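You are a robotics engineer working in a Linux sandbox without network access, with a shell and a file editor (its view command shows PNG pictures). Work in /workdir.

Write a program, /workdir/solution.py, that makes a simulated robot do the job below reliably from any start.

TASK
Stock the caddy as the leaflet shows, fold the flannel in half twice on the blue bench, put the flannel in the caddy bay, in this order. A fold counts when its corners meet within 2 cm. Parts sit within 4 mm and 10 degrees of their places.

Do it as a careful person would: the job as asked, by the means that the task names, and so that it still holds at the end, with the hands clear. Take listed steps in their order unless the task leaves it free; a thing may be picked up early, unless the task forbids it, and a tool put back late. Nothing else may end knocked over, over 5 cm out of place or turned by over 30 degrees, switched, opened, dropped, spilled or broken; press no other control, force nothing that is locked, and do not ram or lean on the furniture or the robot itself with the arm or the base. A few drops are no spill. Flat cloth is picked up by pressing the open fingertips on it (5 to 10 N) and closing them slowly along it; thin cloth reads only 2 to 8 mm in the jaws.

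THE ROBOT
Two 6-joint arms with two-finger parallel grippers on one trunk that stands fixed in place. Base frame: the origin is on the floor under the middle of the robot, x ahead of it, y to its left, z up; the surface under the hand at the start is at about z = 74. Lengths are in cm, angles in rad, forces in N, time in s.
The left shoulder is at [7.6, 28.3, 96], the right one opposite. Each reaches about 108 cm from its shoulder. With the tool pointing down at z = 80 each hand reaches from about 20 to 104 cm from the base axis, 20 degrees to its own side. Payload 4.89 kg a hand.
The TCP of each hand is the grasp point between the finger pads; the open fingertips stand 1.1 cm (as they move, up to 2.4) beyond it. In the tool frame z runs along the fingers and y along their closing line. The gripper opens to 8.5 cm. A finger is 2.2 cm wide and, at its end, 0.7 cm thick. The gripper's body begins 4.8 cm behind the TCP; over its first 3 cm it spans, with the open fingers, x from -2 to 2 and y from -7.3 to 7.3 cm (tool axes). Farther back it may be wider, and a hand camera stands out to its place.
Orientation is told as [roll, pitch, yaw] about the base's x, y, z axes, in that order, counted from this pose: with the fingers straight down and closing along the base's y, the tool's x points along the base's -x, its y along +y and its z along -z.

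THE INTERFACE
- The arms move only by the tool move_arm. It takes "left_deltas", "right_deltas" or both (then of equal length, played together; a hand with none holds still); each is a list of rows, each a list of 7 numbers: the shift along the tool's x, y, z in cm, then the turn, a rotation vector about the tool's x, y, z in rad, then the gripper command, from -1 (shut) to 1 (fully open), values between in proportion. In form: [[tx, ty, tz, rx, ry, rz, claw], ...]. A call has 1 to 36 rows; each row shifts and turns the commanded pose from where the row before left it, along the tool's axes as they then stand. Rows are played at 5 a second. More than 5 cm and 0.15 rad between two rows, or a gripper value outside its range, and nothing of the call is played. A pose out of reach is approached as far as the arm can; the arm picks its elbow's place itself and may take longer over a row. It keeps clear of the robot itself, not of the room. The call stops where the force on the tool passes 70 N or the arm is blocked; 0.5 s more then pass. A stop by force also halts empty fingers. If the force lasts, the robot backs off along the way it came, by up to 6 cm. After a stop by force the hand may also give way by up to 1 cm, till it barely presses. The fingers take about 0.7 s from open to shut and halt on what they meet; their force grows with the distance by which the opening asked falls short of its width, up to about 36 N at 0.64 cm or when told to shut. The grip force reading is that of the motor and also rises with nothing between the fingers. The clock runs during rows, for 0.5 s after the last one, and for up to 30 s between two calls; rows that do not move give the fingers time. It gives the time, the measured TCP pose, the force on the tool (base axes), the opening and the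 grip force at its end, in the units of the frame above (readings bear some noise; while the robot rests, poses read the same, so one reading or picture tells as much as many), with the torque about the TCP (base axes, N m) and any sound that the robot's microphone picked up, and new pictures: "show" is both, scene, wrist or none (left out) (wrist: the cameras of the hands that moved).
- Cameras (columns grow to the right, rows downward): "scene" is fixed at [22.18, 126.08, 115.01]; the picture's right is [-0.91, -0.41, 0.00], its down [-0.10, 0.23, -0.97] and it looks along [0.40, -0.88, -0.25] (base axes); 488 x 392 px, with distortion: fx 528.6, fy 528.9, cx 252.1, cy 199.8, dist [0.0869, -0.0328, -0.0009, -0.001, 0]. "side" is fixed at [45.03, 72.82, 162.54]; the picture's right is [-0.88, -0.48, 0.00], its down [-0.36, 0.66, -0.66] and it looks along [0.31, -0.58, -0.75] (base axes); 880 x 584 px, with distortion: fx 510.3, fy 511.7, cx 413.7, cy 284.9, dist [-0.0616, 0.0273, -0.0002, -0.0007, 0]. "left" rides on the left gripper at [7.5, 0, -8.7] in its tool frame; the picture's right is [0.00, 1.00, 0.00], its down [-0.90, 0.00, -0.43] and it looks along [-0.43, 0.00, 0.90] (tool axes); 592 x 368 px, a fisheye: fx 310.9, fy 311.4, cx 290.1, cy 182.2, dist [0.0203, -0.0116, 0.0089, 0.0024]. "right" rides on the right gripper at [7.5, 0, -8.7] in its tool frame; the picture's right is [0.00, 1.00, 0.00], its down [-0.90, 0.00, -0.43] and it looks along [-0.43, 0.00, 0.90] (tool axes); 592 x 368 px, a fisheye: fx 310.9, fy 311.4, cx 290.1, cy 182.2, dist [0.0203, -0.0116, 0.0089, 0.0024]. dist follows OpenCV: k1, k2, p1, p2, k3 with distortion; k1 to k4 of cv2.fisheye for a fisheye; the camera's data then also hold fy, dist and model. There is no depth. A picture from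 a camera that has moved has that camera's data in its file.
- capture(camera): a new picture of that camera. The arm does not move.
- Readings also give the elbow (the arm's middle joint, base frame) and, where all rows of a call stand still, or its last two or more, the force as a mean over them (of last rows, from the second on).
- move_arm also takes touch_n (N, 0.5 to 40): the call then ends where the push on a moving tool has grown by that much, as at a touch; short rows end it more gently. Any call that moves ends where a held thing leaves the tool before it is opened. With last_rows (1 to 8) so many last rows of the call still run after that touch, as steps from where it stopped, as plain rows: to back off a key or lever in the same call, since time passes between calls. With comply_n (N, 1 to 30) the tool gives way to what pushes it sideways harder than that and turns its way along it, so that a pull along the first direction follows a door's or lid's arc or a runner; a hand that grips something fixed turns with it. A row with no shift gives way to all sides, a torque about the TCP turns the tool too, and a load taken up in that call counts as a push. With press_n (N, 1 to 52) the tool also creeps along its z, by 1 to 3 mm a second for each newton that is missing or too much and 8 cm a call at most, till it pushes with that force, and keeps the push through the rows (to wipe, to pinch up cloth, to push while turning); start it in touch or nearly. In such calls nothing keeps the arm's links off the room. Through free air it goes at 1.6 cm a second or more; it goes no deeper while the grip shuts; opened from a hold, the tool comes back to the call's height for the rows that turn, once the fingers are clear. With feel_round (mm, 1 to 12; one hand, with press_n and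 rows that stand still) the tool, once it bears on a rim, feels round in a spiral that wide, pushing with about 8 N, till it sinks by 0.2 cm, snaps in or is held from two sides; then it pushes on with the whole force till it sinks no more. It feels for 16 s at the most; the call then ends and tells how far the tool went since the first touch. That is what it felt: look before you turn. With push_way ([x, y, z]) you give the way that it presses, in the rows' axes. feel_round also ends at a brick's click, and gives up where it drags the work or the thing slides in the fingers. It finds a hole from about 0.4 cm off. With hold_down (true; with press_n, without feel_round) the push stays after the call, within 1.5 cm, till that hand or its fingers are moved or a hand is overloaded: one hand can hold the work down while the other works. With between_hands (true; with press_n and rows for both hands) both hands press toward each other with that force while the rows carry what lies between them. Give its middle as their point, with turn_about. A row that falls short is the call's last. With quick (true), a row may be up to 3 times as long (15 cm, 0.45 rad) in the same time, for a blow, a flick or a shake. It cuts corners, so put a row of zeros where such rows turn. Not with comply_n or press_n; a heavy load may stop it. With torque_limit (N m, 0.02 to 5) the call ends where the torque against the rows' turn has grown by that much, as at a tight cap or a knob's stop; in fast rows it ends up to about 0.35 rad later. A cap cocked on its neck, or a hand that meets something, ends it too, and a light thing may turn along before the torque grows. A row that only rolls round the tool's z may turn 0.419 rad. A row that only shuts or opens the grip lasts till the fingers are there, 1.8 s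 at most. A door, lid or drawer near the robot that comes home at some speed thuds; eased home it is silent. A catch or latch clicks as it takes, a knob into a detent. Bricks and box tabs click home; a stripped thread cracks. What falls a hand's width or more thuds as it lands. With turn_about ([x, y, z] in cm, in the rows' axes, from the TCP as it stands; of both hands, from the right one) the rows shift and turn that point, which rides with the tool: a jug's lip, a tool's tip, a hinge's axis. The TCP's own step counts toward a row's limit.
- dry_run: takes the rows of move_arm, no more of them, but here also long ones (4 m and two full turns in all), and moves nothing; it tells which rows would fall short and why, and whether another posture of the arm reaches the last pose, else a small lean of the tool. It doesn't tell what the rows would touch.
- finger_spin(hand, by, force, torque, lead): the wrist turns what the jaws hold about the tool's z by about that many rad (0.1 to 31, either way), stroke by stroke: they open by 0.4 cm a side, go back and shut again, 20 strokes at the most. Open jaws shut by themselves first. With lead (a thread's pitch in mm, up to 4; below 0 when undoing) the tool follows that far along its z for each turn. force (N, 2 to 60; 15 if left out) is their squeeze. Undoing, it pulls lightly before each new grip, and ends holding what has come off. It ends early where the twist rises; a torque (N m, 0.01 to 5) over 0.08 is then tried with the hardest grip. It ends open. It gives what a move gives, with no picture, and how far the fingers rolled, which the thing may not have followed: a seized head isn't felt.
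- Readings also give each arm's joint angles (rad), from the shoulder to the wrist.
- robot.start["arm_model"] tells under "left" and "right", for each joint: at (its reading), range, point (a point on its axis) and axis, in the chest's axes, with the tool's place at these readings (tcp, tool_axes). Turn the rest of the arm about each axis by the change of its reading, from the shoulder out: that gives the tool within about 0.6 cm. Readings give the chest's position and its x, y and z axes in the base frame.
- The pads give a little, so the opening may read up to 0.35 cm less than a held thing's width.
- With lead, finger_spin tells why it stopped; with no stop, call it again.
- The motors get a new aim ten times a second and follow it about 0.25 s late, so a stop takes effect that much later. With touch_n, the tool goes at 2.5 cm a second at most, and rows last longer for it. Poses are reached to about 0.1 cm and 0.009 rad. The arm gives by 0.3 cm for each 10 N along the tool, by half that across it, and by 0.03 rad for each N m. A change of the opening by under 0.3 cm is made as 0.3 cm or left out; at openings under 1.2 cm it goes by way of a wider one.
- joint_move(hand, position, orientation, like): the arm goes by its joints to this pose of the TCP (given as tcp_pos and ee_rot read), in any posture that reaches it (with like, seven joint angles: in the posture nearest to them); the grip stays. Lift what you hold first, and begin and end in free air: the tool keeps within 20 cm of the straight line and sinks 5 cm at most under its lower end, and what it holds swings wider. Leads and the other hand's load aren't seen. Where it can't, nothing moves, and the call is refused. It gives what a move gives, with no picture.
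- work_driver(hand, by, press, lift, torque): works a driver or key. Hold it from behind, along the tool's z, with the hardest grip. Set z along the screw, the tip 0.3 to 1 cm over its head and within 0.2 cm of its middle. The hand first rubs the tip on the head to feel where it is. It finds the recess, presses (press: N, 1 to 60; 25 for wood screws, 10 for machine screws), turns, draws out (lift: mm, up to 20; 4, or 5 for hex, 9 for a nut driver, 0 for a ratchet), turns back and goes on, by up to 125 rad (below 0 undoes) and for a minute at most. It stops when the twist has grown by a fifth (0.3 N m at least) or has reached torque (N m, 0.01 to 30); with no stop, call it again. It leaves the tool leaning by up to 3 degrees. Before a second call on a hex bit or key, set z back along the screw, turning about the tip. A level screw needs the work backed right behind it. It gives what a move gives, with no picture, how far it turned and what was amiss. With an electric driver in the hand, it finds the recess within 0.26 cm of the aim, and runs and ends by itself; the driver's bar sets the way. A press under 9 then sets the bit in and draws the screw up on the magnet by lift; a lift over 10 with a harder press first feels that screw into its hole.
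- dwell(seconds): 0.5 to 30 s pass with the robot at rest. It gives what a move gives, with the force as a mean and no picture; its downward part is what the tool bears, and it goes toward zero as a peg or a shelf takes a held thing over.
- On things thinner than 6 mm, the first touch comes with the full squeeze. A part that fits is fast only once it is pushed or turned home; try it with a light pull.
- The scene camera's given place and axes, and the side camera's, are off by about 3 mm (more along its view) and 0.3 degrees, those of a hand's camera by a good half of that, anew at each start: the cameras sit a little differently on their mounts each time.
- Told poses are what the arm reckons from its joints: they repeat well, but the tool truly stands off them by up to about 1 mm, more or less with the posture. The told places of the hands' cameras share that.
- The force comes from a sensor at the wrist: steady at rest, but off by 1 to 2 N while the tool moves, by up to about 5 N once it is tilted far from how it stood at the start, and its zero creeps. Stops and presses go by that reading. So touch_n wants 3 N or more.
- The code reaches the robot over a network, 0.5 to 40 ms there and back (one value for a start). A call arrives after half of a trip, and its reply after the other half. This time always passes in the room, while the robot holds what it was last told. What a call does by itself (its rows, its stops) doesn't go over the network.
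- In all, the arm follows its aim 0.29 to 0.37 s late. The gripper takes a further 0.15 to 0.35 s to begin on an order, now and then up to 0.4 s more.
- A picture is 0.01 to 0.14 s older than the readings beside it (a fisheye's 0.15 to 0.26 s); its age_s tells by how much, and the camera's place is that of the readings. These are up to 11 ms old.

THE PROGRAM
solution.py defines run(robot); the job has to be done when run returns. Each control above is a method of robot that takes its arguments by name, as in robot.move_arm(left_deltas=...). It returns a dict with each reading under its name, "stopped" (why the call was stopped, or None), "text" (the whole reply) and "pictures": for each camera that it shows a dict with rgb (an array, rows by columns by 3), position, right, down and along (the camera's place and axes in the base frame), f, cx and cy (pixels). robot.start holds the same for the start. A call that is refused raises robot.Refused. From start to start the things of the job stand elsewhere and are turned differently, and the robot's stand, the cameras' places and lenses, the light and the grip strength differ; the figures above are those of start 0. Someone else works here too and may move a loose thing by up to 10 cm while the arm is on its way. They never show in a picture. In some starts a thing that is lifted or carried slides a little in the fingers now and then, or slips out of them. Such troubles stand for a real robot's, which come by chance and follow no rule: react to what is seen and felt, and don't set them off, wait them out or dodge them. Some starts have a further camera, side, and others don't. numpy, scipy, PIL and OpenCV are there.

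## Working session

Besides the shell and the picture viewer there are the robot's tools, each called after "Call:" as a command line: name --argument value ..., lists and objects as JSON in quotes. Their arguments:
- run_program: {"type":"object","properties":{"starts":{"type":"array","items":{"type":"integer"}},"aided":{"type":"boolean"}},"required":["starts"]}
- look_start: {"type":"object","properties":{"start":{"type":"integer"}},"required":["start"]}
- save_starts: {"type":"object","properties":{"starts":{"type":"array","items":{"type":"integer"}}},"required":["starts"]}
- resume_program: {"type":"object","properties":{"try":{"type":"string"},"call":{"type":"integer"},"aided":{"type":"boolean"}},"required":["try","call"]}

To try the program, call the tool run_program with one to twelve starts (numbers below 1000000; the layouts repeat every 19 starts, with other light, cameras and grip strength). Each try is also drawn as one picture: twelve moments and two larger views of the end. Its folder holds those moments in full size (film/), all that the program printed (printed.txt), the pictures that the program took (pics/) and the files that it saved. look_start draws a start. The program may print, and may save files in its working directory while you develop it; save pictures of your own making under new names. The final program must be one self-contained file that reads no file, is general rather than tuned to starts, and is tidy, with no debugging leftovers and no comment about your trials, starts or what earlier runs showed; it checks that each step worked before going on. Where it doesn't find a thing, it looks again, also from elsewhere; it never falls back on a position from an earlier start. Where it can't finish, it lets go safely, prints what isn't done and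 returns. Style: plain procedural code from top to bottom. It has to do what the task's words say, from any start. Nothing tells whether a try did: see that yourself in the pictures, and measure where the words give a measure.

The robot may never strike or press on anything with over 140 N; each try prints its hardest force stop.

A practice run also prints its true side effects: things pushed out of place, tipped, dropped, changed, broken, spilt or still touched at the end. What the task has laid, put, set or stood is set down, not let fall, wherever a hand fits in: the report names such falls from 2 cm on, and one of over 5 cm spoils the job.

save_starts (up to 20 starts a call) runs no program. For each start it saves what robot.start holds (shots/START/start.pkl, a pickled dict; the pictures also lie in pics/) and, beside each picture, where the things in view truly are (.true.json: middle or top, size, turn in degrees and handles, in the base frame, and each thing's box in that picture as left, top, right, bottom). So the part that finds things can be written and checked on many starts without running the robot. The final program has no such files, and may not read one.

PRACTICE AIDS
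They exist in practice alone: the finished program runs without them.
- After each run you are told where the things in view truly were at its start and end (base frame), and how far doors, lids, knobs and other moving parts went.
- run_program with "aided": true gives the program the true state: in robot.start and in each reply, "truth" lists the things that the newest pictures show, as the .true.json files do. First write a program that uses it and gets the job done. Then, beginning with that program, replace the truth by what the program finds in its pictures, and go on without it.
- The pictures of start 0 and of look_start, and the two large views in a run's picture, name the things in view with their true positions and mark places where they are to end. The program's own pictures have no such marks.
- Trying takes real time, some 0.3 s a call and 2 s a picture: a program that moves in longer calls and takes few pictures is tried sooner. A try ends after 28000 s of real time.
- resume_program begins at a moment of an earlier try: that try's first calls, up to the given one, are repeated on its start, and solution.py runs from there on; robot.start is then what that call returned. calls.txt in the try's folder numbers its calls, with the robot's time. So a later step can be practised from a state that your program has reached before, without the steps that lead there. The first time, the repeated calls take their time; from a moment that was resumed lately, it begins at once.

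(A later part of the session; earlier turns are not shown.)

```bash
cd /workdir && cat src/h_fold.py
```

```text
# ---------------------------------------------------------------- the flannel as a rectangle

# A box is (x, y, angle, length along that angle, width). Its corners go by two signs: far or near, left or right.
CORNERS = np.array([[-1, 1], [-1, -1], [1, 1], [1, -1]])
# The corners of the four layers, from the bottom up, by their signs along the ways of the two folds.
LAYERS = np.array([[1, 1], [-1, 1], [-1, -1], [1, -1]])
ROUGH, TUCKED = 0.75, 1.0
OVERHANG = 2.8
CORNER_OVERHANG = 3.8
SIZES = ([(SHORT_SIDE, LONG_SIDE)], [(SHORT_SIDE / 2, LONG_SIDE), (LONG_SIDE / 2, SHORT_SIDE)], [(SHORT_SIDE / 2, LONG_SIDE / 2)])


def turned(box):
    """The same rectangle as seen from each of its sides, the one that faces the robot first."""
    boxes = [np.r_[box[:2], wrap(box[2] + quarter * math.pi / 2), np.roll(box[3:], quarter)] for quarter in range(4)]
    return sorted(boxes, key=lambda box: abs(box[2]))


def facing(box, way):
    """The same rectangle with its length along this way."""
    return max(turned(box), key=lambda box: heading(box[2]) @ way)


def corner_of(box, signs):
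    return box[:2] + (box[3:] / 2 * signs) @ frame(box[2])


def real_corner(points, box, signs):
    """Where this corner of the box is by the outline round it, and by how much the outline falls short of that place."""
    depths = box[3:] / 2 - (points - box[:2]) @ frame(box[2]).T * signs
    beside = (depths < 2.0) & (np.abs(depths[:, ::-1] - 5.5) < 2.5)
    apex = np.array([np.median(depth[near]) if near.any() else 0.0 for depth, near in zip(depths.T, beside.T)])
    short = (depths - apex).sum(1) / math.sqrt(2)
    if short.min() < 0.1:
        apex = depths[short < short.min() + 0.08].mean(0) - 0.1
    return corner_of(box, signs) - (apex * signs) @ frame(box[2]), short.min()


def neat_box(points, folds, slack):
    """The rectangle that the outline makes, if it is that of the sheet after so many neat folds; else None.

    A side that overhangs the bench droops, so it is reckoned from the far side and the length seen before.
    """
    middle, sizes, degrees = cv2.minAreaRect(points.astype(np.float32))
    fit = least_squares(lambda box: (np.abs((points - box[:2]) @ frame(box[2]).T) - box[3:] / 2).max(1),
                        [*middle, math.radians(degrees), *sizes], loss="cauchy", f_scale=0.3)
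    box = turned(fit.x)[0]
    droops = all(overhang(corner_of(box, signs)) > -0.5 for signs in CORNERS[:2])
    ragged = np.percentile(np.abs(fit.fun), 90)
    log("BOX", folds, box, "ragged %.2f" % ragged, np.array([real_corner(points, box, signs)[1] for signs in CORNERS]), droops)  #DEV
    for length, width in (size for pair in SIZES[folds] for size in (pair, pair[::-1])):
        excess = box[3:] - (length, width)
        if ragged < 1.5 and excess.max() < slack and excess[0] > -1.8 - 2.5 * droops and excess[1] > -1.8:
            if droops and length > 20.0:
                length = np.clip(state.get("length", length), length, length + 0.8 * folds)
                return np.r_[box[:2] + (box[3] - length) / 2 * heading(box[2]), box[2], length, box[4]]
            return box
    return None


def corner_toward(points, box, way):
    """The corner of the box that lies this way from its middle, as (place, way inward, how blunt)."""
    signs = np.sign(frame(box[2]) @ way)
    xy, blunt = real_corner(points, box, signs)
    return xy, -unit(signs) @ frame(box[2]), blunt


def plan_folds(points, box):
    """The ways of the two folds, and how blunt the corners of the four layers are, from the bottom up.

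    A corner that is tucked under comes to light only when a fold turns it over, and it lies flat best under other layers.
    """
    options = []
    for side in turned(box):
        for ways in (frame(side[2]), frame(side[2]) * [[1], [-1]]):
            blunts = np.array([corner_toward(points, box, signs @ ways)[2] for signs in LAYERS])
            cost = np.maximum(blunts - 0.35, 0.0) ** 2 @ (5.0, 1.0, 1.3, 3.0) + 5.0 * (blunts[0] > TUCKED) + 0.15 * abs(side[2])
            options.append((cost, ways, blunts))
    log("PLAN", *min(options, key=lambda option: option[0])[::2], min(options, key=lambda option: option[0])[1].ravel())  #DEV
    return min(options, key=lambda option: option[0])[1:]


def outline_shift(points, views, part):
    """How far the outline has moved by these pictures, as told by a part of its points."""
    seen, real = flannel_outline(views)
    normals, shift = inward_ways(points)[part], np.zeros(2)
    facing = normals @ inward_ways(seen)[real].T > 0.9
    for slack in (3.0, 1.5, 0.8):
        gaps = np.linalg.norm(points[part, None] + shift - seen[real], axis=-1) + 99 * ~facing
        found = gaps.min(1, initial=99) < slack
        if found.mean() < 0.25:
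            raise Trouble("the flannel is not where it was")
        moves = (seen[real][gaps.argmin(1)] - points[part])[found]
        shift = least_squares(lambda shift: np.r_[((moves - shift) * normals[found]).sum(1), shift], shift, loss="soft_l1", f_scale=0.15).x
    log("shift", shift, found.mean().round(2))  #DEV
    return shift


# ---------------------------------------------------------------- smoothing the flannel's corners

IRON_SLOPE = 0.06


def iron(spots, poses, width):
    """Holds the cloth down with one fingertip and draws the other out over the corner, till the hands stand at these poses."""
    starts = {hand: (position + at_height(width / 2 * spots[hand][1], 0.0), axes) for hand, (position, axes) in poses.items()}
    if len(poses) == 1:
        park(*(OTHER[hand] for hand in poses))
    come_over(starts, 0.0, 3.0)
    for hand, (position, axes) in starts.items():
        move(hand, position - 0.6 * UP, axes, step=0.4, touch_n=3.0)
    hs = {h: round(place_of(h)[2] - poses[h][0][2], 2) for h in poses}; log("IRON", {h: spots[h][0] for h in spots}, round(width, 1), hs)  #DEV
    play({hand: [(place_of(hand) - at_height(opened / 2 * spots[hand][1], 0.0), axes_of(hand), opened)
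                 for opened in (0.0, 0.0, *np.linspace(0.4, width, int(width / 0.35)), width, width)] for hand in poses}, press_n=5.0)
    ft("ironing", True)  #DEV
    withdraw(*poses)
    ft("ironed", True)  #DEV


def iron_corners(points, box, rough):
    """Smooths out the first of these (way to a corner, how blunt), and with the other hand one beside it. Gives the rest."""
    chosen = [0] + [index for index in range(1, len(rough)) if unit(rough[index][0]) @ unit(rough[0][0]) > -0.5][:1]
    width = np.clip(2.0 * max(rough[index][1] for index in chosen) + 2.2, 4.2, 8.0)
    pair = [(xy + (LIP + 0.1) * inward, inward) for xy, inward, _ in (corner_toward(points, box, rough[index][0]) for index in chosen)]
    plans = [plan_pair(pair, width, -IRON_SLOPE, (0.0, -0.2, 0.2))] if len(pair) == 2 else []
    for hand in HANDS:
        cost, poses = plan_pinch({hand: pair[0]}, {hand: 0.0}, width, -IRON_SLOPE, (0.0, -0.2, 0.2))
        plans.append((cost + 2.0, {hand: pair[0]}, poses))
    _, spots, poses = min(plans, key=lambda plan: plan[0])
    if poses:
        iron(spots, poses, width)
    done = chosen if poses and len(poses) == 2 else chosen[:1]
    return [corner for index, corner in enumerate(rough) if index not in done]


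# ---------------------------------------------------------------- sliding the flannel to the bench's edge

def room_of(box, places):
    """How clear of things this rectangle is at each (x, y, angle), and how far inside the bench's edges."""
    shape = strip(AHEAD, (-box[3] / 2, box[3] / 2), (box[4] / 2,) * 2) @ [1, 1j]
    points = (places[..., :2] @ [1, 1j])[..., None] + np.exp(1j * places[..., 2:]) * shape
    points = np.stack([points.real, points.imag], -1)
    return map_value(state["room"], points, 9.0).min(-1), map_value(state["inside"], points, -9.0).min(-1)


def berth(box, slant, beyond):
    """The (x, y, angle), clear of things, at which the rectangle stands at a slant to the bench's near edge and so far beyond it."""
    point, angle = state["front"]
    depth = box[3:] / 2 @ np.abs(heading(slant)) - beyond
    places = np.array([[*point + np.array([depth, aside]) @ frame(angle), angle + slant] for aside in np.arange(-20.0, 20.0, 0.5)])
    return places[np.argmax(np.minimum(room_of(box, places)[0], 5.0) - 0.05 * np.abs(places[:, 1]))]


def plan_slide(box, goal, presses, yaw):
    """The cheapest way to slide the rectangle, turn it and slide it on to its goal, with the hands at these places of it.

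    The hands end at this yaw. Gives the cost and the hands' poses on the way; None for these if it would run into something.
    """
    turn = np.array([0.0, 0.0, wrap(goal[2] - box[2])])
    vias = [box[:2], *goal[:2] + box_points(np.arange(0.0, 25.0, 2.0), np.arange(-10.0, 15.0, 2.0), (0,))[:, :2]]
    routes = np.array([[box[:3], [*via, box[2]], [*via, box[2]] + turn, [*goal[:2], box[2]] + turn] for via in vias])
    room, inside = room_of(box, np.linspace(routes[:, :-1], routes[:, 1:], 7, axis=2).reshape(len(vias), -1, 3))
    costs = (0.06 * np.linalg.norm(np.diff(routes[..., :2], axis=1), axis=2).sum(1) - np.minimum(room, 2.0).mean(1)
             - np.minimum(room.min(1), 2.0) - np.minimum(inside.min(1) + CORNER_OVERHANG, 0.0))
    clear = room.min(1) > np.minimum(room[:, 0], 0.7) - 0.5
    options = [(math.inf, None)]
    for index in np.argsort(costs + 99 * ~clear)[:min(12, clear.sum())]:
        legs = [np.linspace(start, end, 1 + math.ceil(np.linalg.norm((end - start) * [1, 1, 20]) / 4))[1:]
                for start, end in zip(routes[index], routes[index][1:])]
        try:
            stages = [tip_poses({hand: (place[:2] + offset @ frame(place[2]), 0.0, place[2] - box[2] - turn[2] + yaw, 0.0)
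                                 for hand, offset in presses.items()}, slack=0) for place in np.vstack([box[:3], *legs])]
        except Trouble:
            continue
        lean = max(np.linalg.norm(yaw_and_lean(pose[1])[1]) for stage in stages for pose in stage.values())
        options.append((costs[index] + 3.0 * lean + 0.3 * abs(yaw - turn[2]), stages))
    return min(options, key=lambda option: option[0])


def slide(options, width):
    """Presses the fingertips on the flannel and slides it by the best of these (box, goal, presses, yaw). Gives its turn, or None."""
    (cost, stages), box, goal = min(((plan_slide(*option), *option[:2]) for option in options), key=lambda plan: plan[0][0])
    log("slide", round(cost, 2), box, goal)  #DEV
    if stages is None:
        return None
    hands = list(stages[0])
    if len(hands) == 1:
        park(OTHER[hands[0]])
    come_over(stages[0], width, 3.0)
    for hand, (position, axes) in stages[0].items():
        move(hand, position - (0.5 + TIP - tip_length(width)) * UP, axes, step=0.4, touch_n=3.0)
    ft("pressed", True)  #DEV
    sunk = {hand: (place_of(hand) - stages[0][hand][0])[2] * UP for hand in hands}
    travel({hand: [(None,)] + [(stage[hand][0] + sunk[hand], stage[hand][1]) for stage in stages[1:]] for hand in hands}, step=1.5, press_n=5.0)
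    ft("slid", True)  #DEV
    withdraw(*hands)
    state["flannel"] = goal[:2]
    return wrap(goal[2] - box[2])


def berth_side(box, folds):
    """Turns the sheet or the halved sheet square to the bench's near edge; once it is so, slides it until its near side overhangs."""
    turn = wrap(state["front"][1] - box[2])
    step = turn if abs(turn) < 1.9 else turn / 2
    goal = berth(box, step - turn, OVERHANG if abs(turn) < 0.35 else -5.0)
    if overhang(box[:2]) < -box[3] / 2:
        state["length"] = box[3]
    if folds == 1:
        return slide([(box, goal, {hand: sign * SIDE[hand] * (box[3] / 2 - 6.5) * AHEAD for hand in HANDS}, yaw)
                      for sign in (1, -1) for yaw in (math.pi / 4, -math.pi / 4)], 0.0)
    if abs(turn) < 0.35:
        lead = np.sign((goal - box[:3])[:2] @ heading(box[2])) * (box[3] / 2 - 7.0)
        return slide([(box, goal, {hand: np.array([lead, SIDE[hand] * (box[4] / 2 - 6.5)]) for hand in HANDS}, 0.0)], 0.0)
    return slide([(box, goal, {hand: 10.5 * SIDE[hand] * across(heading(-box[2] - step / 2)) for hand in HANDS}, step / 2)], 0.0)


def berth_corner(box):
    """Turns the folded flannel's near left corner to the bench's near edge; once it is so, slides it until that corner overhangs."""
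    turn = wrap(state["front"][1] + math.pi / 4 - box[2])
    goal = berth(box, math.pi / 4, CORNER_OVERHANG if abs(turn) < 0.5 else -3.0)
    return slide([(box, goal, {"right": (box[3:] / 2 - 7.0) * [-1, 1]}, yaw) for yaw in (math.pi / 2, -math.pi / 2)], OPEN)


# ---------------------------------------------------------------- folding the flannel

PITCH = 0.75


def slanted(hand, xy, height, angle, pitch, splay):
    """The pose whose fingertips are there and close in the upright plane along `angle`: pitched that way, and swung inward by `splay`."""
    way = heading(angle)
    axes = tool_axes(0.0, pitch * way) @ DOWN @ tool_axes(angle - SIDE[hand] * math.pi / 2, -SIDE[hand] * splay * across(way))
    return at_height(xy, BENCH_Z + height) - TIP * axes[:, 2], axes


def steer(stages, angle, splay, **options):
    """Takes the fingertips through stages of ({hand: xy}, height, pitch, opening). Tells whether nothing stopped them."""
    return travel({hand: [(*slanted(hand, spots[hand], height, angle, pitch, splay), width) for spots, height, pitch, width in stages]
                   for hand in stages[0][0]}, **options)


def moved(spots, shift):
    return {hand: xy + shift for hand, xy in spots.items()}


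def edge_spot(xy, angle):
    """Where the line from xy along this angle is just short of the bench's near edge."""
    return xy + (overhang(xy) - 0.3) / math.cos(angle - state["front"][1]) * heading(angle)


def scooping(spots, angle, back, height, width):
    """The stage that has the lower fingertips so far back from these spots and so high."""
    shift = width / 2 * heading(PITCH) + (TIP - tip_length(width)) * heading(PITCH - math.pi / 2)
    return moved(spots, (shift[0] - back) * heading(angle)), height + shift[1], PITCH, width


def take_by_faces(spots, angle, splay):
    """Brings one finger of each hand up under the overhanging flannel and shuts the other on it from above."""
    first, *rest = scooping(spots, angle, 5.0, 10.0, OPEN)
    aside = 6.0 * (len(spots) - 1) * LEFT
    if not (steer([({hand: xy + SIDE[hand] * aside for hand, xy in first.items()}, *rest)], angle, splay, step=4.5)
            and steer([scooping(spots, angle, 4.5, -3.8, OPEN)], angle, splay, step=3.0, rest=1)):
        raise Trouble("an arm was stopped on its way to the flannel")
    steps = [(0.0, -3.8, OPEN)] * 2 + [(0.1, -2.4, OPEN), (0.4, -0.8, OPEN)] + [(0.4, -0.6, width) for width in np.arange(7.8, 2.5, -0.5)]
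    steps += [(0.3, -0.2, 2.2), (0.2, 0.1, 1.6), (0.1, 0.4, 1.2), (0.0, 0.7, 0.0)]
    steer([scooping(spots, angle, *step) for step in steps], angle, splay, step=1.2, rest=5)
    [look(h) for h in spots]; rel("gripped", spots)  #DEV
    if not all(holds(hand) for hand in spots):
        back_off(spots, angle, splay)
        raise Trouble("the fingers did not catch the flannel")


def back_off(spots, angle, splay):
    """Lets go of the flannel where it was taken by its faces."""
    steer([(spots, 0.9, PITCH, None)], angle, splay, step=1.5)
    steer([scooping(spots, angle, 0.7, -1.0, 3.5)] * 4 + [scooping(spots, angle, 6.0, -1.0, 3.5), scooping(spots, angle, 6.0, 10.0, 3.5)],
          angle, splay, step=1.5)


def smooth_down(spots, height, angle, pitch, splay, stroke, width):
    """Opens the fingers to this width, and with one of them strokes the end that they held over, in an arc that ends at this shift."""
    way, level = unit(stroke), math.copysign(0.12, stroke @ heading(angle))
    level = max(pitch, level, key=lambda pitch: pitch / level)
    steer([(spots, height, pitch, 1.2)] * 3 + [(moved(spots, (width / 2 - 0.6) * way), height + 0.9, pitch, width)] * 3, angle, splay, step=1.0)
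    rel("opened", spots)  #DEV
    steer([(moved(spots, width / 2 * way + share * stroke), height + rise, level, None) for share, rise in ((0.35, 0.9), (0.7, 0.4), (1.0, -0.2))],
          angle, splay, step=0.6)
    rel("stroked", spots)  #DEV
    withdraw(*spots)


def flip_stages(starts, ends, pitch, *sweeps):
    """Stages on the arc from the starts over to the ends, by the angle swept."""
    radius = max(np.linalg.norm(ends[hand] - starts[hand]) for hand in HANDS) / 2
    return [({hand: ends[hand] + (1 + math.cos(sweep)) / 2 * (starts[hand] - ends[hand]) for hand in HANDS},
             np.interp(sweep, (0, 2), (0.9, 1.5)) + 0.6 * radius * math.sin(sweep), np.interp(sweep, (0.3, 2.8), (PITCH, pitch)), None)
            for sweep in sweeps]


def plan_flip(points, box, free):
    """Where the fingertips take the box's near side, where they lay it so that its corners meet the far ones, and how deep they bite.

    The hands in `free` are on sides that end in the sheet's own corners; they keep off these, and the fold goes by them.
    """
    axes = frame(box[2])
    corners = {(end, hand): axes @ (real_corner(points, box, np.array([end, SIDE[hand]]))[0] - box[:2]) for end in (-1, 1) for hand in HANDS}
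    aside = np.mean([corners[1, hand][1] - corners[-1, hand][1] for hand in free])
    loop = 1.2 if len(free) == 2 else 2.4
    spots, ends, bites = {}, {}, []
    for hand in HANDS:
        near = np.array([-box[3] / 2, corners[-1, hand][1] - SIDE[hand] * (3.6 if hand in free else 2.2)])
        spots[hand] = edge_spot(box[:2] + near @ axes, box[2])
        bites.append((spots[hand] - box[:2]) @ axes[0] - near[0])
        far = corners[1, hand if hand in free else free[0]][0]
        ends[hand] = box[:2] + np.array([far - bites[-1] - loop, near[1] + aside]) @ axes
    log("bites", np.array(bites), "spots", *spots.values(), "ends", *ends.values(), "aside %.2f" % aside)  #DEV
    return spots, ends, max(bites)


def flip(points, box, free):
    """Takes the overhanging side by its faces and lays it over onto the far side.

    Where the far side is hard to reach, the hands first draw the flannel nearer.
    """
    spots, ends, bite = plan_flip(points, box, free)
    angle, inward = box[2], heading(box[2])
    splay = 0.25 if box[4] < 20.0 else 0.05
    options = [(pitch + 2.0 * max(pitch - 0.1, 0.0) + 0.07 * draw, draw, pitch)
               for draw in range(0, int(box[3] / 2 - 5)) for pitch in np.arange(-0.3, 0.6, 0.1)
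               if min(spare_reach(hand, *slanted(hand, ends[hand] + (bite + 1.0 - draw) * inward, 1.5, angle, pitch, splay)) for hand in HANDS) > 1.0]
    if not options:
        raise Trouble("the flannel's far side is out of reach")
    _, draw, pitch = min(options)
    log("flip draw", draw, "pitch", round(pitch, 2))  #DEV
    take_by_faces(spots, angle, splay)
    starts, ends, points = moved(spots, -draw * inward), moved(ends, -draw * inward), points - draw * inward
    state["flannel"] = box[:2] + (box[3] / 4 - draw) * inward
    try:
        if not steer(flip_stages(starts, ends, pitch, 0.0, 0.4, 0.8, 1.2, 1.6, 1.9), angle, splay, step=1.5, rest=2) or not all(map(holds, HANDS)):
            raise Trouble("the flannel slipped out of the fingers")
        rel("top", HANDS)  #DEV
        depth = points @ inward
        shift = outline_shift(points, [look(hand) for hand in HANDS], depth > depth.max() - 5.0)
        if np.linalg.norm(shift) > 3.5:
            raise Trouble("the flannel is not where it was")
        ends = moved(ends, shift - np.clip(shift, -0.3, 0.3))
        if not steer(flip_stages(starts, ends, pitch, 2.2, 2.5, 2.8, math.pi), angle, splay, step=1.2, rest=2) or not all(map(holds, HANDS)):
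            raise Trouble("the flannel slipped out of the fingers")
    except Trouble:
        swept = math.acos(np.clip(1 - 2 * (tip_of("left")[:2] - starts["left"]) @ inward / ((ends["left"] - starts["left"]) @ inward), -1, 1))
        steer(flip_stages(starts, ends, pitch, *np.linspace(swept, 0.0, 6)), angle, splay, step=1.5)
        back_off(starts, angle, splay)
        raise
    [look(h) for h in HANDS]; rel("down", HANDS)  #DEV
    smooth_down(ends, 1.5, angle, pitch, splay, (bite + 0.2) * inward, 3.4)


# ---------------------------------------------------------------- putting the flannel away

BAY_SIZE = np.array([21.0, 21.4])
BAY_FLOOR = 0.5


def check_caddy():
    """Looks whether the caddy still stands where it did, and follows it if not."""
    caddy = spot_caddy([view_from_above("right", state["caddy"][:2] + 10.0 * AHEAD, 26.0, 0.0)])
    log("CADDY", caddy, state["caddy"])  #DEV
    if caddy is not None and 2.0 < np.linalg.norm((caddy - state["caddy"])[:2]) < 12.0 and abs(wrap(caddy[2] - state["caddy"][2])) < 0.5:
        state["caddy"] = caddy


def put_in_bay(points, box):
    """Takes all layers by their overhanging open corner, hangs the folded flannel and lays it square in the middle of the bay."""
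    park("left")
    check_caddy()
    angle = box[2] - math.pi / 4
    tip = points[points @ heading(angle) < (points @ heading(angle)).min() + 0.3].mean(0)
    spots = {"right": edge_spot(tip, angle)}
    bite, reach = np.linalg.norm(spots["right"] - tip), np.linalg.norm(spots["right"] - box[:2])
    free = reach + np.linalg.norm(box[3:]) / 2
    take_by_faces(spots, angle, 0.0)
    new_angle = state["caddy"][2] + wrap(-state["caddy"][2], math.pi / 2) - math.pi / 4
    way, hold = heading(new_angle), {"right": (0.0, math.pi / 2)}
    end = from_caddy(state["caddy"], BAY_MIDDLE)[:2] - (reach - 0.9) * way
    log("bay", end, "bite %.1f free %.1f" % (bite, free))  #DEV
    swing(hold, [(spots["right"] + run * free * heading(angle), height * free, angle, tilt)
                 for run, height, tilt in ((0.1, 0.3, PITCH), (0.4, 0.8, 0.5), (0.7, 1.3, 0.3))], step=1.8)
    rel("raised", spots)  #DEV
    swing(hold, [(end + free * way, free + 6.0, new_angle, 0.3)], rest=4)
    rel("hung", spots)  #DEV
    swing(hold, [(end + run * free * way, BAY_FLOOR + 1.5 + height * free, new_angle, tilt)
                 for run, height, tilt in ((1.0, 0.92, 0.3), (0.55, 0.6, 0.4), (0.2, 0.25, 0.45), (0.0, 0.0, 0.45))], step=1.2)
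    look("right"); rel("laid", spots)  #DEV
    smooth_down({"right": end}, BAY_FLOOR + 1.5, new_angle, 0.45, 0.0, -(bite - 0.5) * way, 2.0)


def flannel_on_caddy():
    """Looks down into the caddy. Gives the flannel's points in and over it, from the bay's middle and in the caddy's axes."""
    middle = from_caddy(state["caddy"], BAY_MIDDLE)[:2]
    view = view_from_above("right", middle + 3.0 * AHEAD, 22.0, 0.0)
    orange = to_map(view, coloured(view, "flannel") & (view["red"] > 0.63) & (view["blue"] < -0.8), BENCH_Z + 1.2) > 0.5
    cloth = largest(cv2.morphologyEx(orange.astype(np.uint8), cv2.MORPH_OPEN, disc(6)) > 0)
    return (MAP_XY[cloth & caddy_map(2.0)] - middle) @ frame(state["caddy"][2]).T


def press_in_bay(spot, width):
    """The pose that has the right hand's fingertips on the bay's floor at this place; the hand comes to 4 cm above it."""
    poses = tip_poses({"right": (from_caddy(state["caddy"], BAY_MIDDLE + spot)[:2], BAY_FLOOR, 0.0, 0.0)}, slack=0)
    come_over(poses, width, 4.0)
    return poses


def centre_in_bay():
    """Checks that the folded flannel lies in the bay, and slides it to the middle where it is near a wall."""
    for _ in range(4):
        cloth = flannel_on_caddy()
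        log("INBAY", len(cloth) * CELL ** 2, cloth.min(0, initial=99), cloth.max(0, initial=-99)); ft("inbay")  #DEV
        if not 0.75 < len(cloth) * CELL ** 2 / (SHORT_SIDE * LONG_SIDE / 4) < 1.3:
            break
        offset = (cloth.min(0) + cloth.max(0)) / 2
        if (np.abs(cloth) < BAY_SIZE / 2).all() and np.linalg.norm(offset) < 2.0:
            return
        (position, axes), = press_in_bay(offset, 6.0).values()
        move("right", position - UP, axes, step=0.4, touch_n=3.0)
        travel({"right": [(None,), (place_of("right") - at_height(offset @ frame(state["caddy"][2]), 0.0),)]}, step=0.6, press_n=5.0)
        withdraw("right")
    raise Trouble("the flannel does not lie folded in the bay")


def fetch_back():
    """If the flannel has come down in the bay, pinches it up and lays it on the bench again."""
    cloth = flannel_on_caddy()
    within = cloth[(np.abs(cloth) < BAY_SIZE / 2 - [3.0, 5.5]).all(1)]
    log("FETCH", len(cloth), len(within))  #DEV
    if len(within) * CELL ** 2 > 10.0:
        if pinch(press_in_bay(within[np.linalg.norm(within - cloth.mean(0), axis=1).argmin()], 5.0), 5.0, 7.0):
            raise Trouble("the fingers did not catch the flannel")
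        carry({"right": [(tip_of("right")[:2], 28.0, 0.0, 0.0)]})
        state["inward", "right"] = math.pi / 2
        draw_out("right")
        release("right")
```

```bash
cd /workdir && cat src/d_stock.py
```

```text
# ---------------------------------------------------------------- looking round

def survey():
    """Pictures of the whole bench from both hands. Keeps the maps of its top and of its bare part."""
    views = []
    for x, y, z in ((56.0, 27.0, 126.0), (72.0, 21.0, 120.0)):
        travel({hand: route(hand, *camera_pose([x, y * SIDE[hand], z]), BENCH_Z + 16, OPEN) for hand in HANDS}, step=4.8, rest=1)
        views += [look(hand) for hand in HANDS]
    state["bare"] = bare_bench(views)
    state["top"] = filled_hull(largest(state["bare"]))
    if state["top"].sum() * CELL ** 2 < 2000:
        raise Trouble("the blue bench is not in sight")
    return views


def view_from_above(hand, xy, distance, yaw=None):
    """A picture with the fingers pointing at this place on the bench from that far."""
    away = outward(hand, xy)
    for lean in (0.0, 0.15, 0.3, 0.45, 0.6, 0.75):
        axes = tool_axes(bearing(away) if yaw is None else yaw, lean * away)
        position = at_height(xy, BENCH_Z) - distance * axes[:, 2]
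        if spare_reach(hand, position, axes) > 1:
            travel({hand: route(hand, position, axes, min(position[2], BENCH_Z + 16), OPEN)}, step=4.8, rest=1)
            return look(hand)
    raise Trouble("a place on the bench is out of reach")


def hand_for(xy, swap):
    """The right hand where it reaches well, since it serves the caddy; with `swap` the other one, if it reaches."""
    spare = {hand: spare_reach(hand, at_height(xy, BENCH_Z + 14), tool_axes()) for hand in HANDS}
    hand = "right" if spare["right"] > min(2.0, spare["left"]) and xy[1] < 25.0 else "left"
    return OTHER[hand] if swap and spare[OTHER[hand]] > 0 and SIDE[hand] * xy[1] < 30.0 else hand


def measure_caddy(views, empty):
    """Finds the caddy by its empty pockets. While all are empty, they also calibrate the right camera."""
    caddy = spot_caddy(views)
    if caddy is None:
        raise Trouble("the caddy is not in sight")
    park("left")
    close = []
    for turn, height in ((-1.3, 9.0), (0.0, 19.0), (0.0, 9.0), (1.55, 9.0)):
        yaw = wrap(caddy[2] + turn)
        position = from_caddy(caddy, (-11.5, 0.0)) + at_height(2.5 * heading(yaw), height)
        if spare_reach("right", position, tool_axes(yaw)) > 0:
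            travel({"right": route("right", position, tool_axes(yaw), position[2], OPEN)}, step=4.8, rest=3)
            close.append(look("right"))
    if not close:
        raise Trouble("the caddy is out of reach")
    caddy = fit_caddy(close, caddy, empty, spans=(1.0, 0.6))[0]
    caddy, mount, agreeing = fit_caddy(close, caddy, empty, calibrate=len(empty) == len(POCKETS))
    log("caddy", caddy, mount * [1, 1, 1, 57, 57, 57], agreeing, state["T"].get("caddy bay"))  #DEV
    if agreeing < 0.25 * len(rim_points(empty)[0]):
        raise Trouble("the caddy's pockets are not clear in the pictures")
    state["caddy"], state["mount"]["right"] = caddy, mount
    note_things(state["bare"])


def caddy_map(margin):
    return (np.abs((MAP_XY - state["caddy"][:2]) @ frame(state["caddy"][2]).T) < CADDY_SIZE / 2 + margin).all(-1)


def block_map():
    if "block" not in state:
        return np.zeros(MAP_XY.shape[:2], bool)
    return (np.abs((MAP_XY - state["block"]["middle"][:2]) @ frame(state["block"]["yaw"]).T) < (4.9, 2.4)).all(-1)


def part_on_bench(view, name):
    """The part as this picture shows it on the bench, or None. Neither the block nor a drawing on the leaflet may pass for it."""
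    allowed = (state["inside"] > -2.0) & ~caddy_map(-1.0) & (state["room"] > -3.0)
    return spot_part(view, name, allowed if name == "block" else allowed & ~block_map())


def spot_parts(views, names):
    """Notes where the pictures show these parts on the bench."""
    for name in names:
        found = [part for part in (part_on_bench(view, name) for view in views) if part]
        state["spotted"][name] = [part["middle"][:2] for part in sorted(found, key=lambda part: -part["match"])]
        log("spotted", name, [(p["middle"], round(p["match"], 2)) for p in found])  #DEV


def find_part(name, swap=False):
    """Looks closely at the part where it was last seen, else seeks it anew. Gives the hand, the part and the picture."""
    for _ in range(3):
        for _ in range(8):
            if not state["spotted"][name]:
                break
            xy = state["spotted"][name].pop(0)
            hand = "left" if name == "block" else hand_for(xy, swap)
            park(OTHER[hand])
            view = view_from_above(hand, xy, 16.0)
            part = part_on_bench(view, name)
            log("close", name, part and (part["middle"], round(part["match"], 2), part["rest"][2]))  #DEV
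            if part and part["match"] > 0.4:
                state["spotted"][name] = [part["middle"][:2]]
                if np.linalg.norm(part["middle"][:2] - xy) < 3:
                    return hand, part, view
        spot_parts(survey(), [name])
        note_things(state["bare"])
    raise Trouble(f"the {name} is not in sight")


# ---------------------------------------------------------------- handling the parts

# How far below the top the fingertips take an upright part, and the widths that the jaws meet along its x, y and z.
GRIPS = {"jar": (2.0, (4.4, 4.4, None)), "brush": (1.1, (None, 2.4, 3.8)), "eraser": (1.2, (4.8, 2.0, None)),
         "white dauber": (2.0, (2.4, 2.4, None)), "red dauber": (2.0, (2.4, 2.4, None)), "block": (1.4, (None, 4.5, None))}
CARRY = 8.0
TALLEST = 6.5
POCKET_DEPTH = 1.85


def clearance(view, part, points):
    """The least room round these points, from what the picture shows besides the part and the bench."""
    key = ("room", part["name"])
    if key not in view:
        pixels = np.stack(np.mgrid[:view["rgb"].shape[0], :view["rgb"].shape[1]][::-1], -1)
        beyond = map_value(depth_inside(state["top"]), on_level(view, pixels, BENCH_Z)) < 0.7
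        free = view["bench"] | beyond | ~view["seen"] | hull_mask(view, clouds_of(part["name"], part["middle"], part["axes"]), 5)
        free = cv2.morphologyEx(free.astype(np.uint8), cv2.MORPH_CLOSE, disc(2)) > 0
        view[key] = ndimage.distance_transform_edt(free) - ndimage.distance_transform_edt(~free)
    room = sample(view[key], project(view, points), 50.0)
    return (room * np.linalg.norm(points - view["position"], axis=1) / view["focal"][0]).min()


def turns_to_go(name, axes):
    """How many quarter turns in the jaws it takes to stand the part upright."""
    rise = abs(axes[2, 2]) if name == "eraser" else axes[2, 2]
    return 0 if rise > 0.9 else 2 if rise < -0.9 or (name == "brush" and abs(axes[2, 1]) > 0.9) else 1


def upright_grips(hand, part):
    """Ways to take an upright part from above: the tool's axes, the fingertips' place, the width, and how the part is to rest next."""
    depth, (lengthwise, crosswise, _) = GRIPS[part["name"]]
    tips = part["middle"] + UP * (half_height(part["name"], UPRIGHT) - depth)
    if part["name"] in ROUND:
        ways = [(yaw, crosswise, True) for yaw in np.radians(np.arange(-120, 121, 15))]
    else:
        ways = [(wrap(part["yaw"] + turn), crosswise, lengthwise is None) for turn in (0, math.pi)]
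        ways += [(wrap(part["yaw"] + turn), lengthwise, True) for turn in (-math.pi / 2, math.pi / 2) if lengthwise]
    for yaw, width, fits in ways:
        along = heading(yaw) * np.sign(heading(yaw) @ outward(hand, tips))
        for lean, aside in itertools.product((0.0, 0.15, 0.3, 0.45), (0.0, -2.0, 2.0) if width < 3 and part["name"] not in ROUND else (0.0,)):
            final = fits and hand == "right" and lean == aside == 0
            yield {"axes": tool_axes(yaw, lean * along), "tips": tips + at_height(aside * along, 0.0), "width": width,
                   "next": None if final else UPRIGHT, "merit": (1.2 if final else 0.5 * fits * (width < 3)) - 3 * lean - 0.3 * abs(aside)}


def lying_grips(hand, part):
    """Ways to take a fallen part: aslant, to give it a quarter turn toward upright, or from above, only to bring it into the open."""
    name, axes = part["name"], part["axes"]
    for index, width in enumerate(GRIPS[name][1]):
        for hinge in (axes[:, index], -axes[:, index]) if width and abs(axes[2, index]) < 0.05 else ():
            turned = spin(hinge * math.pi / 2) @ axes
            if turns_to_go(name, turned) >= turns_to_go(name, axes):
                continue
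            top = np.cross(UP, hinge)
            if name in ROUND:
                point = part["middle"] + (axes[:, 2] if turned[2, 2] > 0.9 else UP) * (half_height(name, UPRIGHT) - 1.0)
            else:
                point = part["middle"] + UP * min(half_height(name, axes) - 1.1, 3.0) + top * min(half_height(name, turned) - 0.8, 3.0)
            ways = [(0.6, 1, True), (0.95, -1, True), *itertools.product((0.0, -0.2, 0.2, -0.4, 0.4), (1, -1), (False,))]
            for slant, facing, turning in ways:
                tool = tool_axes(bearing(-facing * top), -slant * top[:2])
                depth = min(0.8, (point[2] - BENCH_Z - 0.25 - 1.1 * math.sin(abs(slant))) / math.cos(slant))
                crowding = overlap(arm_balls(hand, point - (2.2 - depth) * tool[:, 2], tool)[:-6], TALLEST) if turning else 0.0
                if depth > 0.2 * (name in ROUND):
                    yield {"axes": tool, "tips": point + depth * tool[:, 2], "width": width, "merit": 2.3 * turning - abs(slant) - 2 * crowding,
                           "next": (UPRIGHT if turned[2, 2] > 0.9 else turned) if turning else axes}


def choose_grip(hand, part, view):
    """The grip in reach that has the most merit and room for the fingers."""
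    best = (-math.inf, None)
    for grip in (upright_grips if part["rest"] is UPRIGHT else lying_grips)(hand, part):
        axes, width = grip["axes"], grip["width"]
        position = grip["tips"] - axes[:, 2] * tip_length(width)
        if min(spare_reach(hand, position + UP * rise, axes) for rise in (0, CARRY)) < 0.3:
            continue
        for spare in (2.0, 1.2):
            half = (width + spare) / 2
            fingers = box_points((-1.1, 0, 1.1), (-half - 0.9, -half, half, half + 0.9), (2.3, 1.0))
            room = min(clearance(view, part, position + fingers @ axes.T), 0.5)
            score = grip["merit"] + 3 * room + 0.2 * spare - 0.15 * abs(yaw_and_lean(axes)[0] - 0.2)
            if score > best[0]:
                best = (score, {**grip, "spare": spare})
    if best[1] is None:
        raise Trouble(f"the {part['name']} is out of reach")
    log("grip", round(best[0], 2), np.r_[yaw_and_lean(best[1]["axes"])], best[1]["tips"], best[1]["width"], best[1]["spare"], best[1]["next"] is None or best[1]["next"][2])  #DEV
    return best[1]


def pick_part(hand, part, grip, lift=CARRY):
    """Takes the part and lifts it. Gives how it sits in the hand."""
    name, axes, width, spare = part["name"], grip["axes"], grip["width"], grip["spare"]
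    depth = part["middle"][2] + half_height(name, part["axes"]) - grip["tips"][2]
    above = grip["tips"] - axes[:, 2] * tip_length(width) + UP * (depth + 3.5)
    travel({hand: route(hand, above, axes, BENCH_Z + 14, OPEN)}, rest=2)
    seen = fit_resting(look(hand), name, part["rest"], part["middle"][:2], part["yaw"], rounds=3)
    log("pregrasp", name, seen["middle"], round(seen["yaw"], 3), round(seen["match"], 2), "first", part["middle"], round(part["yaw"], 3))  #DEV
    if seen["match"] < 0.3 or np.linalg.norm(seen["middle"] - part["middle"]) > 1.0:
        raise Trouble(f"the {name} is not where it was")
    any_yaw = name in ROUND and abs(part["axes"][2, 2]) > 0.9
    turn = spin(UP * (0.0 if any_yaw else seen["yaw"] - part["yaw"]))
    axes = turn @ axes
    position = seen["middle"] + turn @ (grip["tips"] - part["middle"]) - axes[:, 2] * tip_length(width)
    move(hand, position + UP * (depth + 1.5), axes, width + spare, rest=1)
    if not move(hand, position, axes, step=0.5, touch_n=6.0):
        raise Trouble(f"the fingers met something beside the {name}")
    settle(hand, position, axes)
    play({hand: [(*state["pose"][hand], opened) for opened in (width + spare / 2, width + 0.1, width - 0.4, 0.0, 0.0)]})
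    held = {"name": name, "width": opening(hand), "middle": axes.T @ (seen["middle"] - place_of(hand)) * [1, 0, 1],
            "axes": axes.T @ turn @ part["axes"]}
    if abs(opening(hand) - width + 0.1) > 0.5:
        move(hand, width=width + spare, rest=2)
        raise Trouble(f"the grip on the {name} failed")
    look(hand)  #DEV
    move(hand, position + UP * lift, step=2.5, rest=1)
    check_held(hand, held)
    log("held", held["width"], held["middle"])  #DEV
    return held


def carrying_pose(held, foot, part_axes):
    """The tool's pose that rests the held part on the point `foot`, turned as given."""
    axes = part_axes @ held["axes"].T
    return foot + UP * half_height(held["name"], part_axes) - axes @ held["middle"], axes


def check_held(hand, held):
    if abs(opening(hand) - held["width"]) > 0.5:
        state["spotted"][held["name"]] = [place_of(hand)[:2]]
        raise Trouble(f"the {held['name']} slipped out of the fingers")


def let_go(hand, held, spare):
    position, axes = state["pose"][hand]
    play({hand: [(position, axes, held["width"] + share * spare) for share in (0.5, 1.0, 1.0)]})
    move(hand, position + UP * 4.0, step=1.2)


def free_spot():
    """A bare place on the bench that both hands reach."""
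    room = np.minimum(np.minimum(state["room"], state["inside"]), 10.0)
    for places in state["spotted"].values():
        for xy in places[:2]:
            room = np.minimum(room, np.linalg.norm(MAP_XY - xy, axis=-1) - 1.5)
    far = np.max([np.linalg.norm(MAP_XY - shoulder(hand)[:2], axis=-1) for hand in HANDS], 0)
    score = room - 0.05 * far - 5 * np.maximum(far - 87, 0)
    return MAP_XY[np.unravel_index(score.argmax(), score.shape)]


def set_down(hand, held, rest):
    """Rests the held part in the open, turned so that it is easy to take again."""
    name, xy, options = held["name"], free_spot(), []
    for yaw in np.radians(np.arange(0, 360, 15)):
        part_axes = spin(yaw * UP) @ rest
        position, axes = carrying_pose(held, at_height(xy, BENCH_Z), part_axes)
        if min(spare_reach(hand, position + UP * rise, axes) for rise in (0, CARRY)) > 0.5:
            part = {"name": name, "middle": at_height(xy, BENCH_Z + half_height(name, rest)), "axes": part_axes}
            merits = [grip["merit"] for grip in lying_grips("right", part) if spare_reach("right", grip["tips"], grip["axes"]) > 3.0]
            options.append((max(merits, default=0.0) - 2 * overlap(arm_balls(hand, position, axes)[:-6], TALLEST)
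                            - 0.2 * abs(yaw_and_lean(axes)[0] - yaw_of(hand)) - 0.2 * abs(yaw_and_lean(axes)[0]), position, axes))
    if not options:
        raise Trouble(f"there is no place in reach for the {name}")
    _, position, axes = max(options, key=lambda option: option[0])
    state["spotted"][name] = [xy]
    height = max(position[2] + CARRY, place_of(hand)[2])
    travel({hand: [(at_height(place_of(hand), height),), (at_height(position, height), axes), (position + UP * 1.5,)]}, step=3.0, rest=1)
    check_held(hand, held)
    look(hand)  #DEV
    move(hand, position - UP * 0.6, axes, step=0.25, touch_n=3.0)
    log("set down at", xy, place_of(hand) - position, np.r_[yaw_and_lean(axes)], round(_, 2))  #DEV
    let_go(hand, held, 2.0)


def insert(held, empty):
    """Sets the held part into its pocket, feeling round for it where it does not sink in at once."""
    name, caddy = held["name"], state["caddy"]
    askew = bearing((DOWN @ held["axes"])[:, 0])
    turn = 0.0 if name in ROUND else wrap(math.pi / 2 - askew - 0.1, math.pi) + 0.1
    if abs(turn) > 1 and yaw_of("right") < caddy[2]:
        turn -= math.pi
    position, axes = carrying_pose(held, from_caddy(caddy, POCKETS[name][0]), spin((caddy[2] + turn + askew) * UP))
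    watch = position + at_height(4.5 * heading(caddy[2] + turn), 5.5)
    travel({"right": [(at_height(watch, max(watch[2], place_of("right")[2])), axes), (watch,)]}, step=3.0, rest=3)
    check_held("right", held)
    view = look("right")
    view["seen"] &= ~hull_mask(view, clouds_of(name, place_of("right") + axes @ held["middle"], axes @ held["axes"]), 12)
    caddy, _, agreeing = fit_caddy([view], caddy, empty)
    log("caddy again", caddy - state["caddy"], agreeing)  #DEV
    if agreeing < 15:
        state["caddy lost"] = True
        raise Trouble("the caddy is not where it was")
    foot = from_caddy(caddy, POCKETS[name][0])
    position, axes = carrying_pose(held, foot, spin((caddy[2] + turn + askew) * UP))
    travel({"right": [(position + UP * 5.5, axes), (position + UP * 1.2,)]}, step=2.0, rest=1)
    look("right")  #DEV
    offsets = [np.zeros(2)] + [radius * heading(caddy[2] + turn + sixth * math.pi / 3) for radius in (0.16, 0.32) for sixth in (0, 3, 1, -1, 2, -2)]
    start = 0.4
    for offset in offsets:
        aim = position + at_height(offset, 0.0)
        if not move("right", aim + UP * start, axes, step=0.4, touch_n=6.0):
            start = place_of("right")[2] - position[2] + 0.4
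        settle("right", aim + UP * start, axes)
        check_held("right", held)
        move("right", aim - UP * 2.4, axes, step=0.2, touch_n=4.0)
        sunk = position[2] - place_of("right")[2]
        log("insert", name, offset, "sunk", round(sunk, 2))  #DEV
        check_held("right", held)
        if sunk > 0.85:
            let_go("right", held, 0.9)
            return foot
        if sunk > 0.6:
            break
        start = max(start, 0.4 - sunk)
        move("right", aim + UP * start, step=0.5)
    raise Trouble(f"the {name} does not go into its pocket")


def press_home(name, foot):
    """Feels with the shut fingertips for the part's top, and presses it down where it stands proud."""
    top = foot + UP * (2 * half_height(name, UPRIGHT) - POCKET_DEPTH + tip_length(0.0))
    travel({"right": [(top + UP * 2.5, None, 0.0)]}, rest=3)
    for force in (4.0, 15.0):
        move("right", top - UP * 0.8, step=0.3, touch_n=force)
        proud = place_of("right")[2] - top[2]
        log("proud", name, round(proud, 2))  #DEV
        move("right", top + UP * 2.5, step=1.5)
        if proud < 0.2:
            break
    if abs(proud) > 0.3:
        raise Trouble(f"the {name} does not sit in its pocket")


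def stock(name, empty):
    """Brings one part into its pocket, by way of the open bench where it has to be stood up or taken afresh."""
    failures = 0
    for _ in range(14):
        hand, held = "right", None
        try:
            if state.pop("caddy lost", False):
                measure_caddy(survey(), empty)
            hand, part, view = find_part(name, swap=failures % 2 == 1 and failures > 1)
            grip = choose_grip(hand, part, view)
            held = pick_part(hand, part, grip)
            if grip["next"] is None:
                press_home(name, insert(held, empty))
                return
            set_down(hand, held, grip["next"])
            failures = 0
        except Trouble as trouble:
            log("TROUBLE", trouble); look(hand); state["robot"].capture(camera="scene"); state["calls"] += 1  #DEV
            failures += 1
            move(hand, at_height(place_of(hand), max(place_of(hand)[2], BENCH_Z + 14)), step=2.0)
            if held and state["asked"][hand] == 0 and abs(opening(hand) - held["width"]) < 0.5:
                set_down(hand, held, part["axes"])
            if failures > 5 or "sight" in str(trouble):
                raise
    raise Trouble(f"the {name} is not in the caddy")


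def stock_caddy():
    views = survey()
    names = list(POCKETS)
    measure_caddy(views, names)
    state["spotted"] = {}
    spot_parts(views, ["block"])
    state["block"] = find_part("block")[1]
    spot_parts(views, names)
    for index, name in enumerate(names):
        stock(name, names[index:])
        del state["spotted"][name]


def shift_block(xy, yaw):
    """Carries the daubers' block just clear of the bench to this place, and looks whether it stands there."""
    for _ in range(6):
        hand, block, view = find_part("block")
        state["block"], turn = block, wrap(yaw - block["yaw"], math.pi)
        log("BLOCK", block["middle"], round(block["yaw"], 2), "goal", xy, round(yaw, 2))  #DEV
        if np.linalg.norm(block["middle"][:2] - xy) < 1.0 and abs(turn) < 0.1:
            return
        try:
            held = pick_part(hand, block, choose_grip(hand, block, view), 0.6)
            position, axes = carrying_pose(held, at_height(xy, BENCH_Z), spin(turn * UP) @ block["axes"])
            move(hand, position + 0.6 * UP, axes, step=2.0, rest=1)
            check_held(hand, held)
            move(hand, position - 0.6 * UP, step=0.25, touch_n=3.0)
            let_go(hand, held, 2.0)
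            state["spotted"]["block"] = [xy]
        except Trouble:
            log("TROUBLE block")  #DEV
            move(hand, width=OPEN, rest=3)
    raise Trouble("the block is not in its place")


def clear_block():
    """Makes room for the flannel: shifts the block to the left as far as the way is free."""
    survey()
    note_things(state["bare"])
    places = state["block"]["middle"][:2] + np.arange(27.0)[:, None] * LEFT
    ahead = places + 10.0 * LEFT
    free = np.minimum(map_value(state["room"], ahead), map_value(state["inside"], ahead)) > 4.0
    shift_block(places[max(np.cumprod(free).sum() - 1, 0)] + 4.0 * free[0] * LEFT, state["block"]["yaw"])
```

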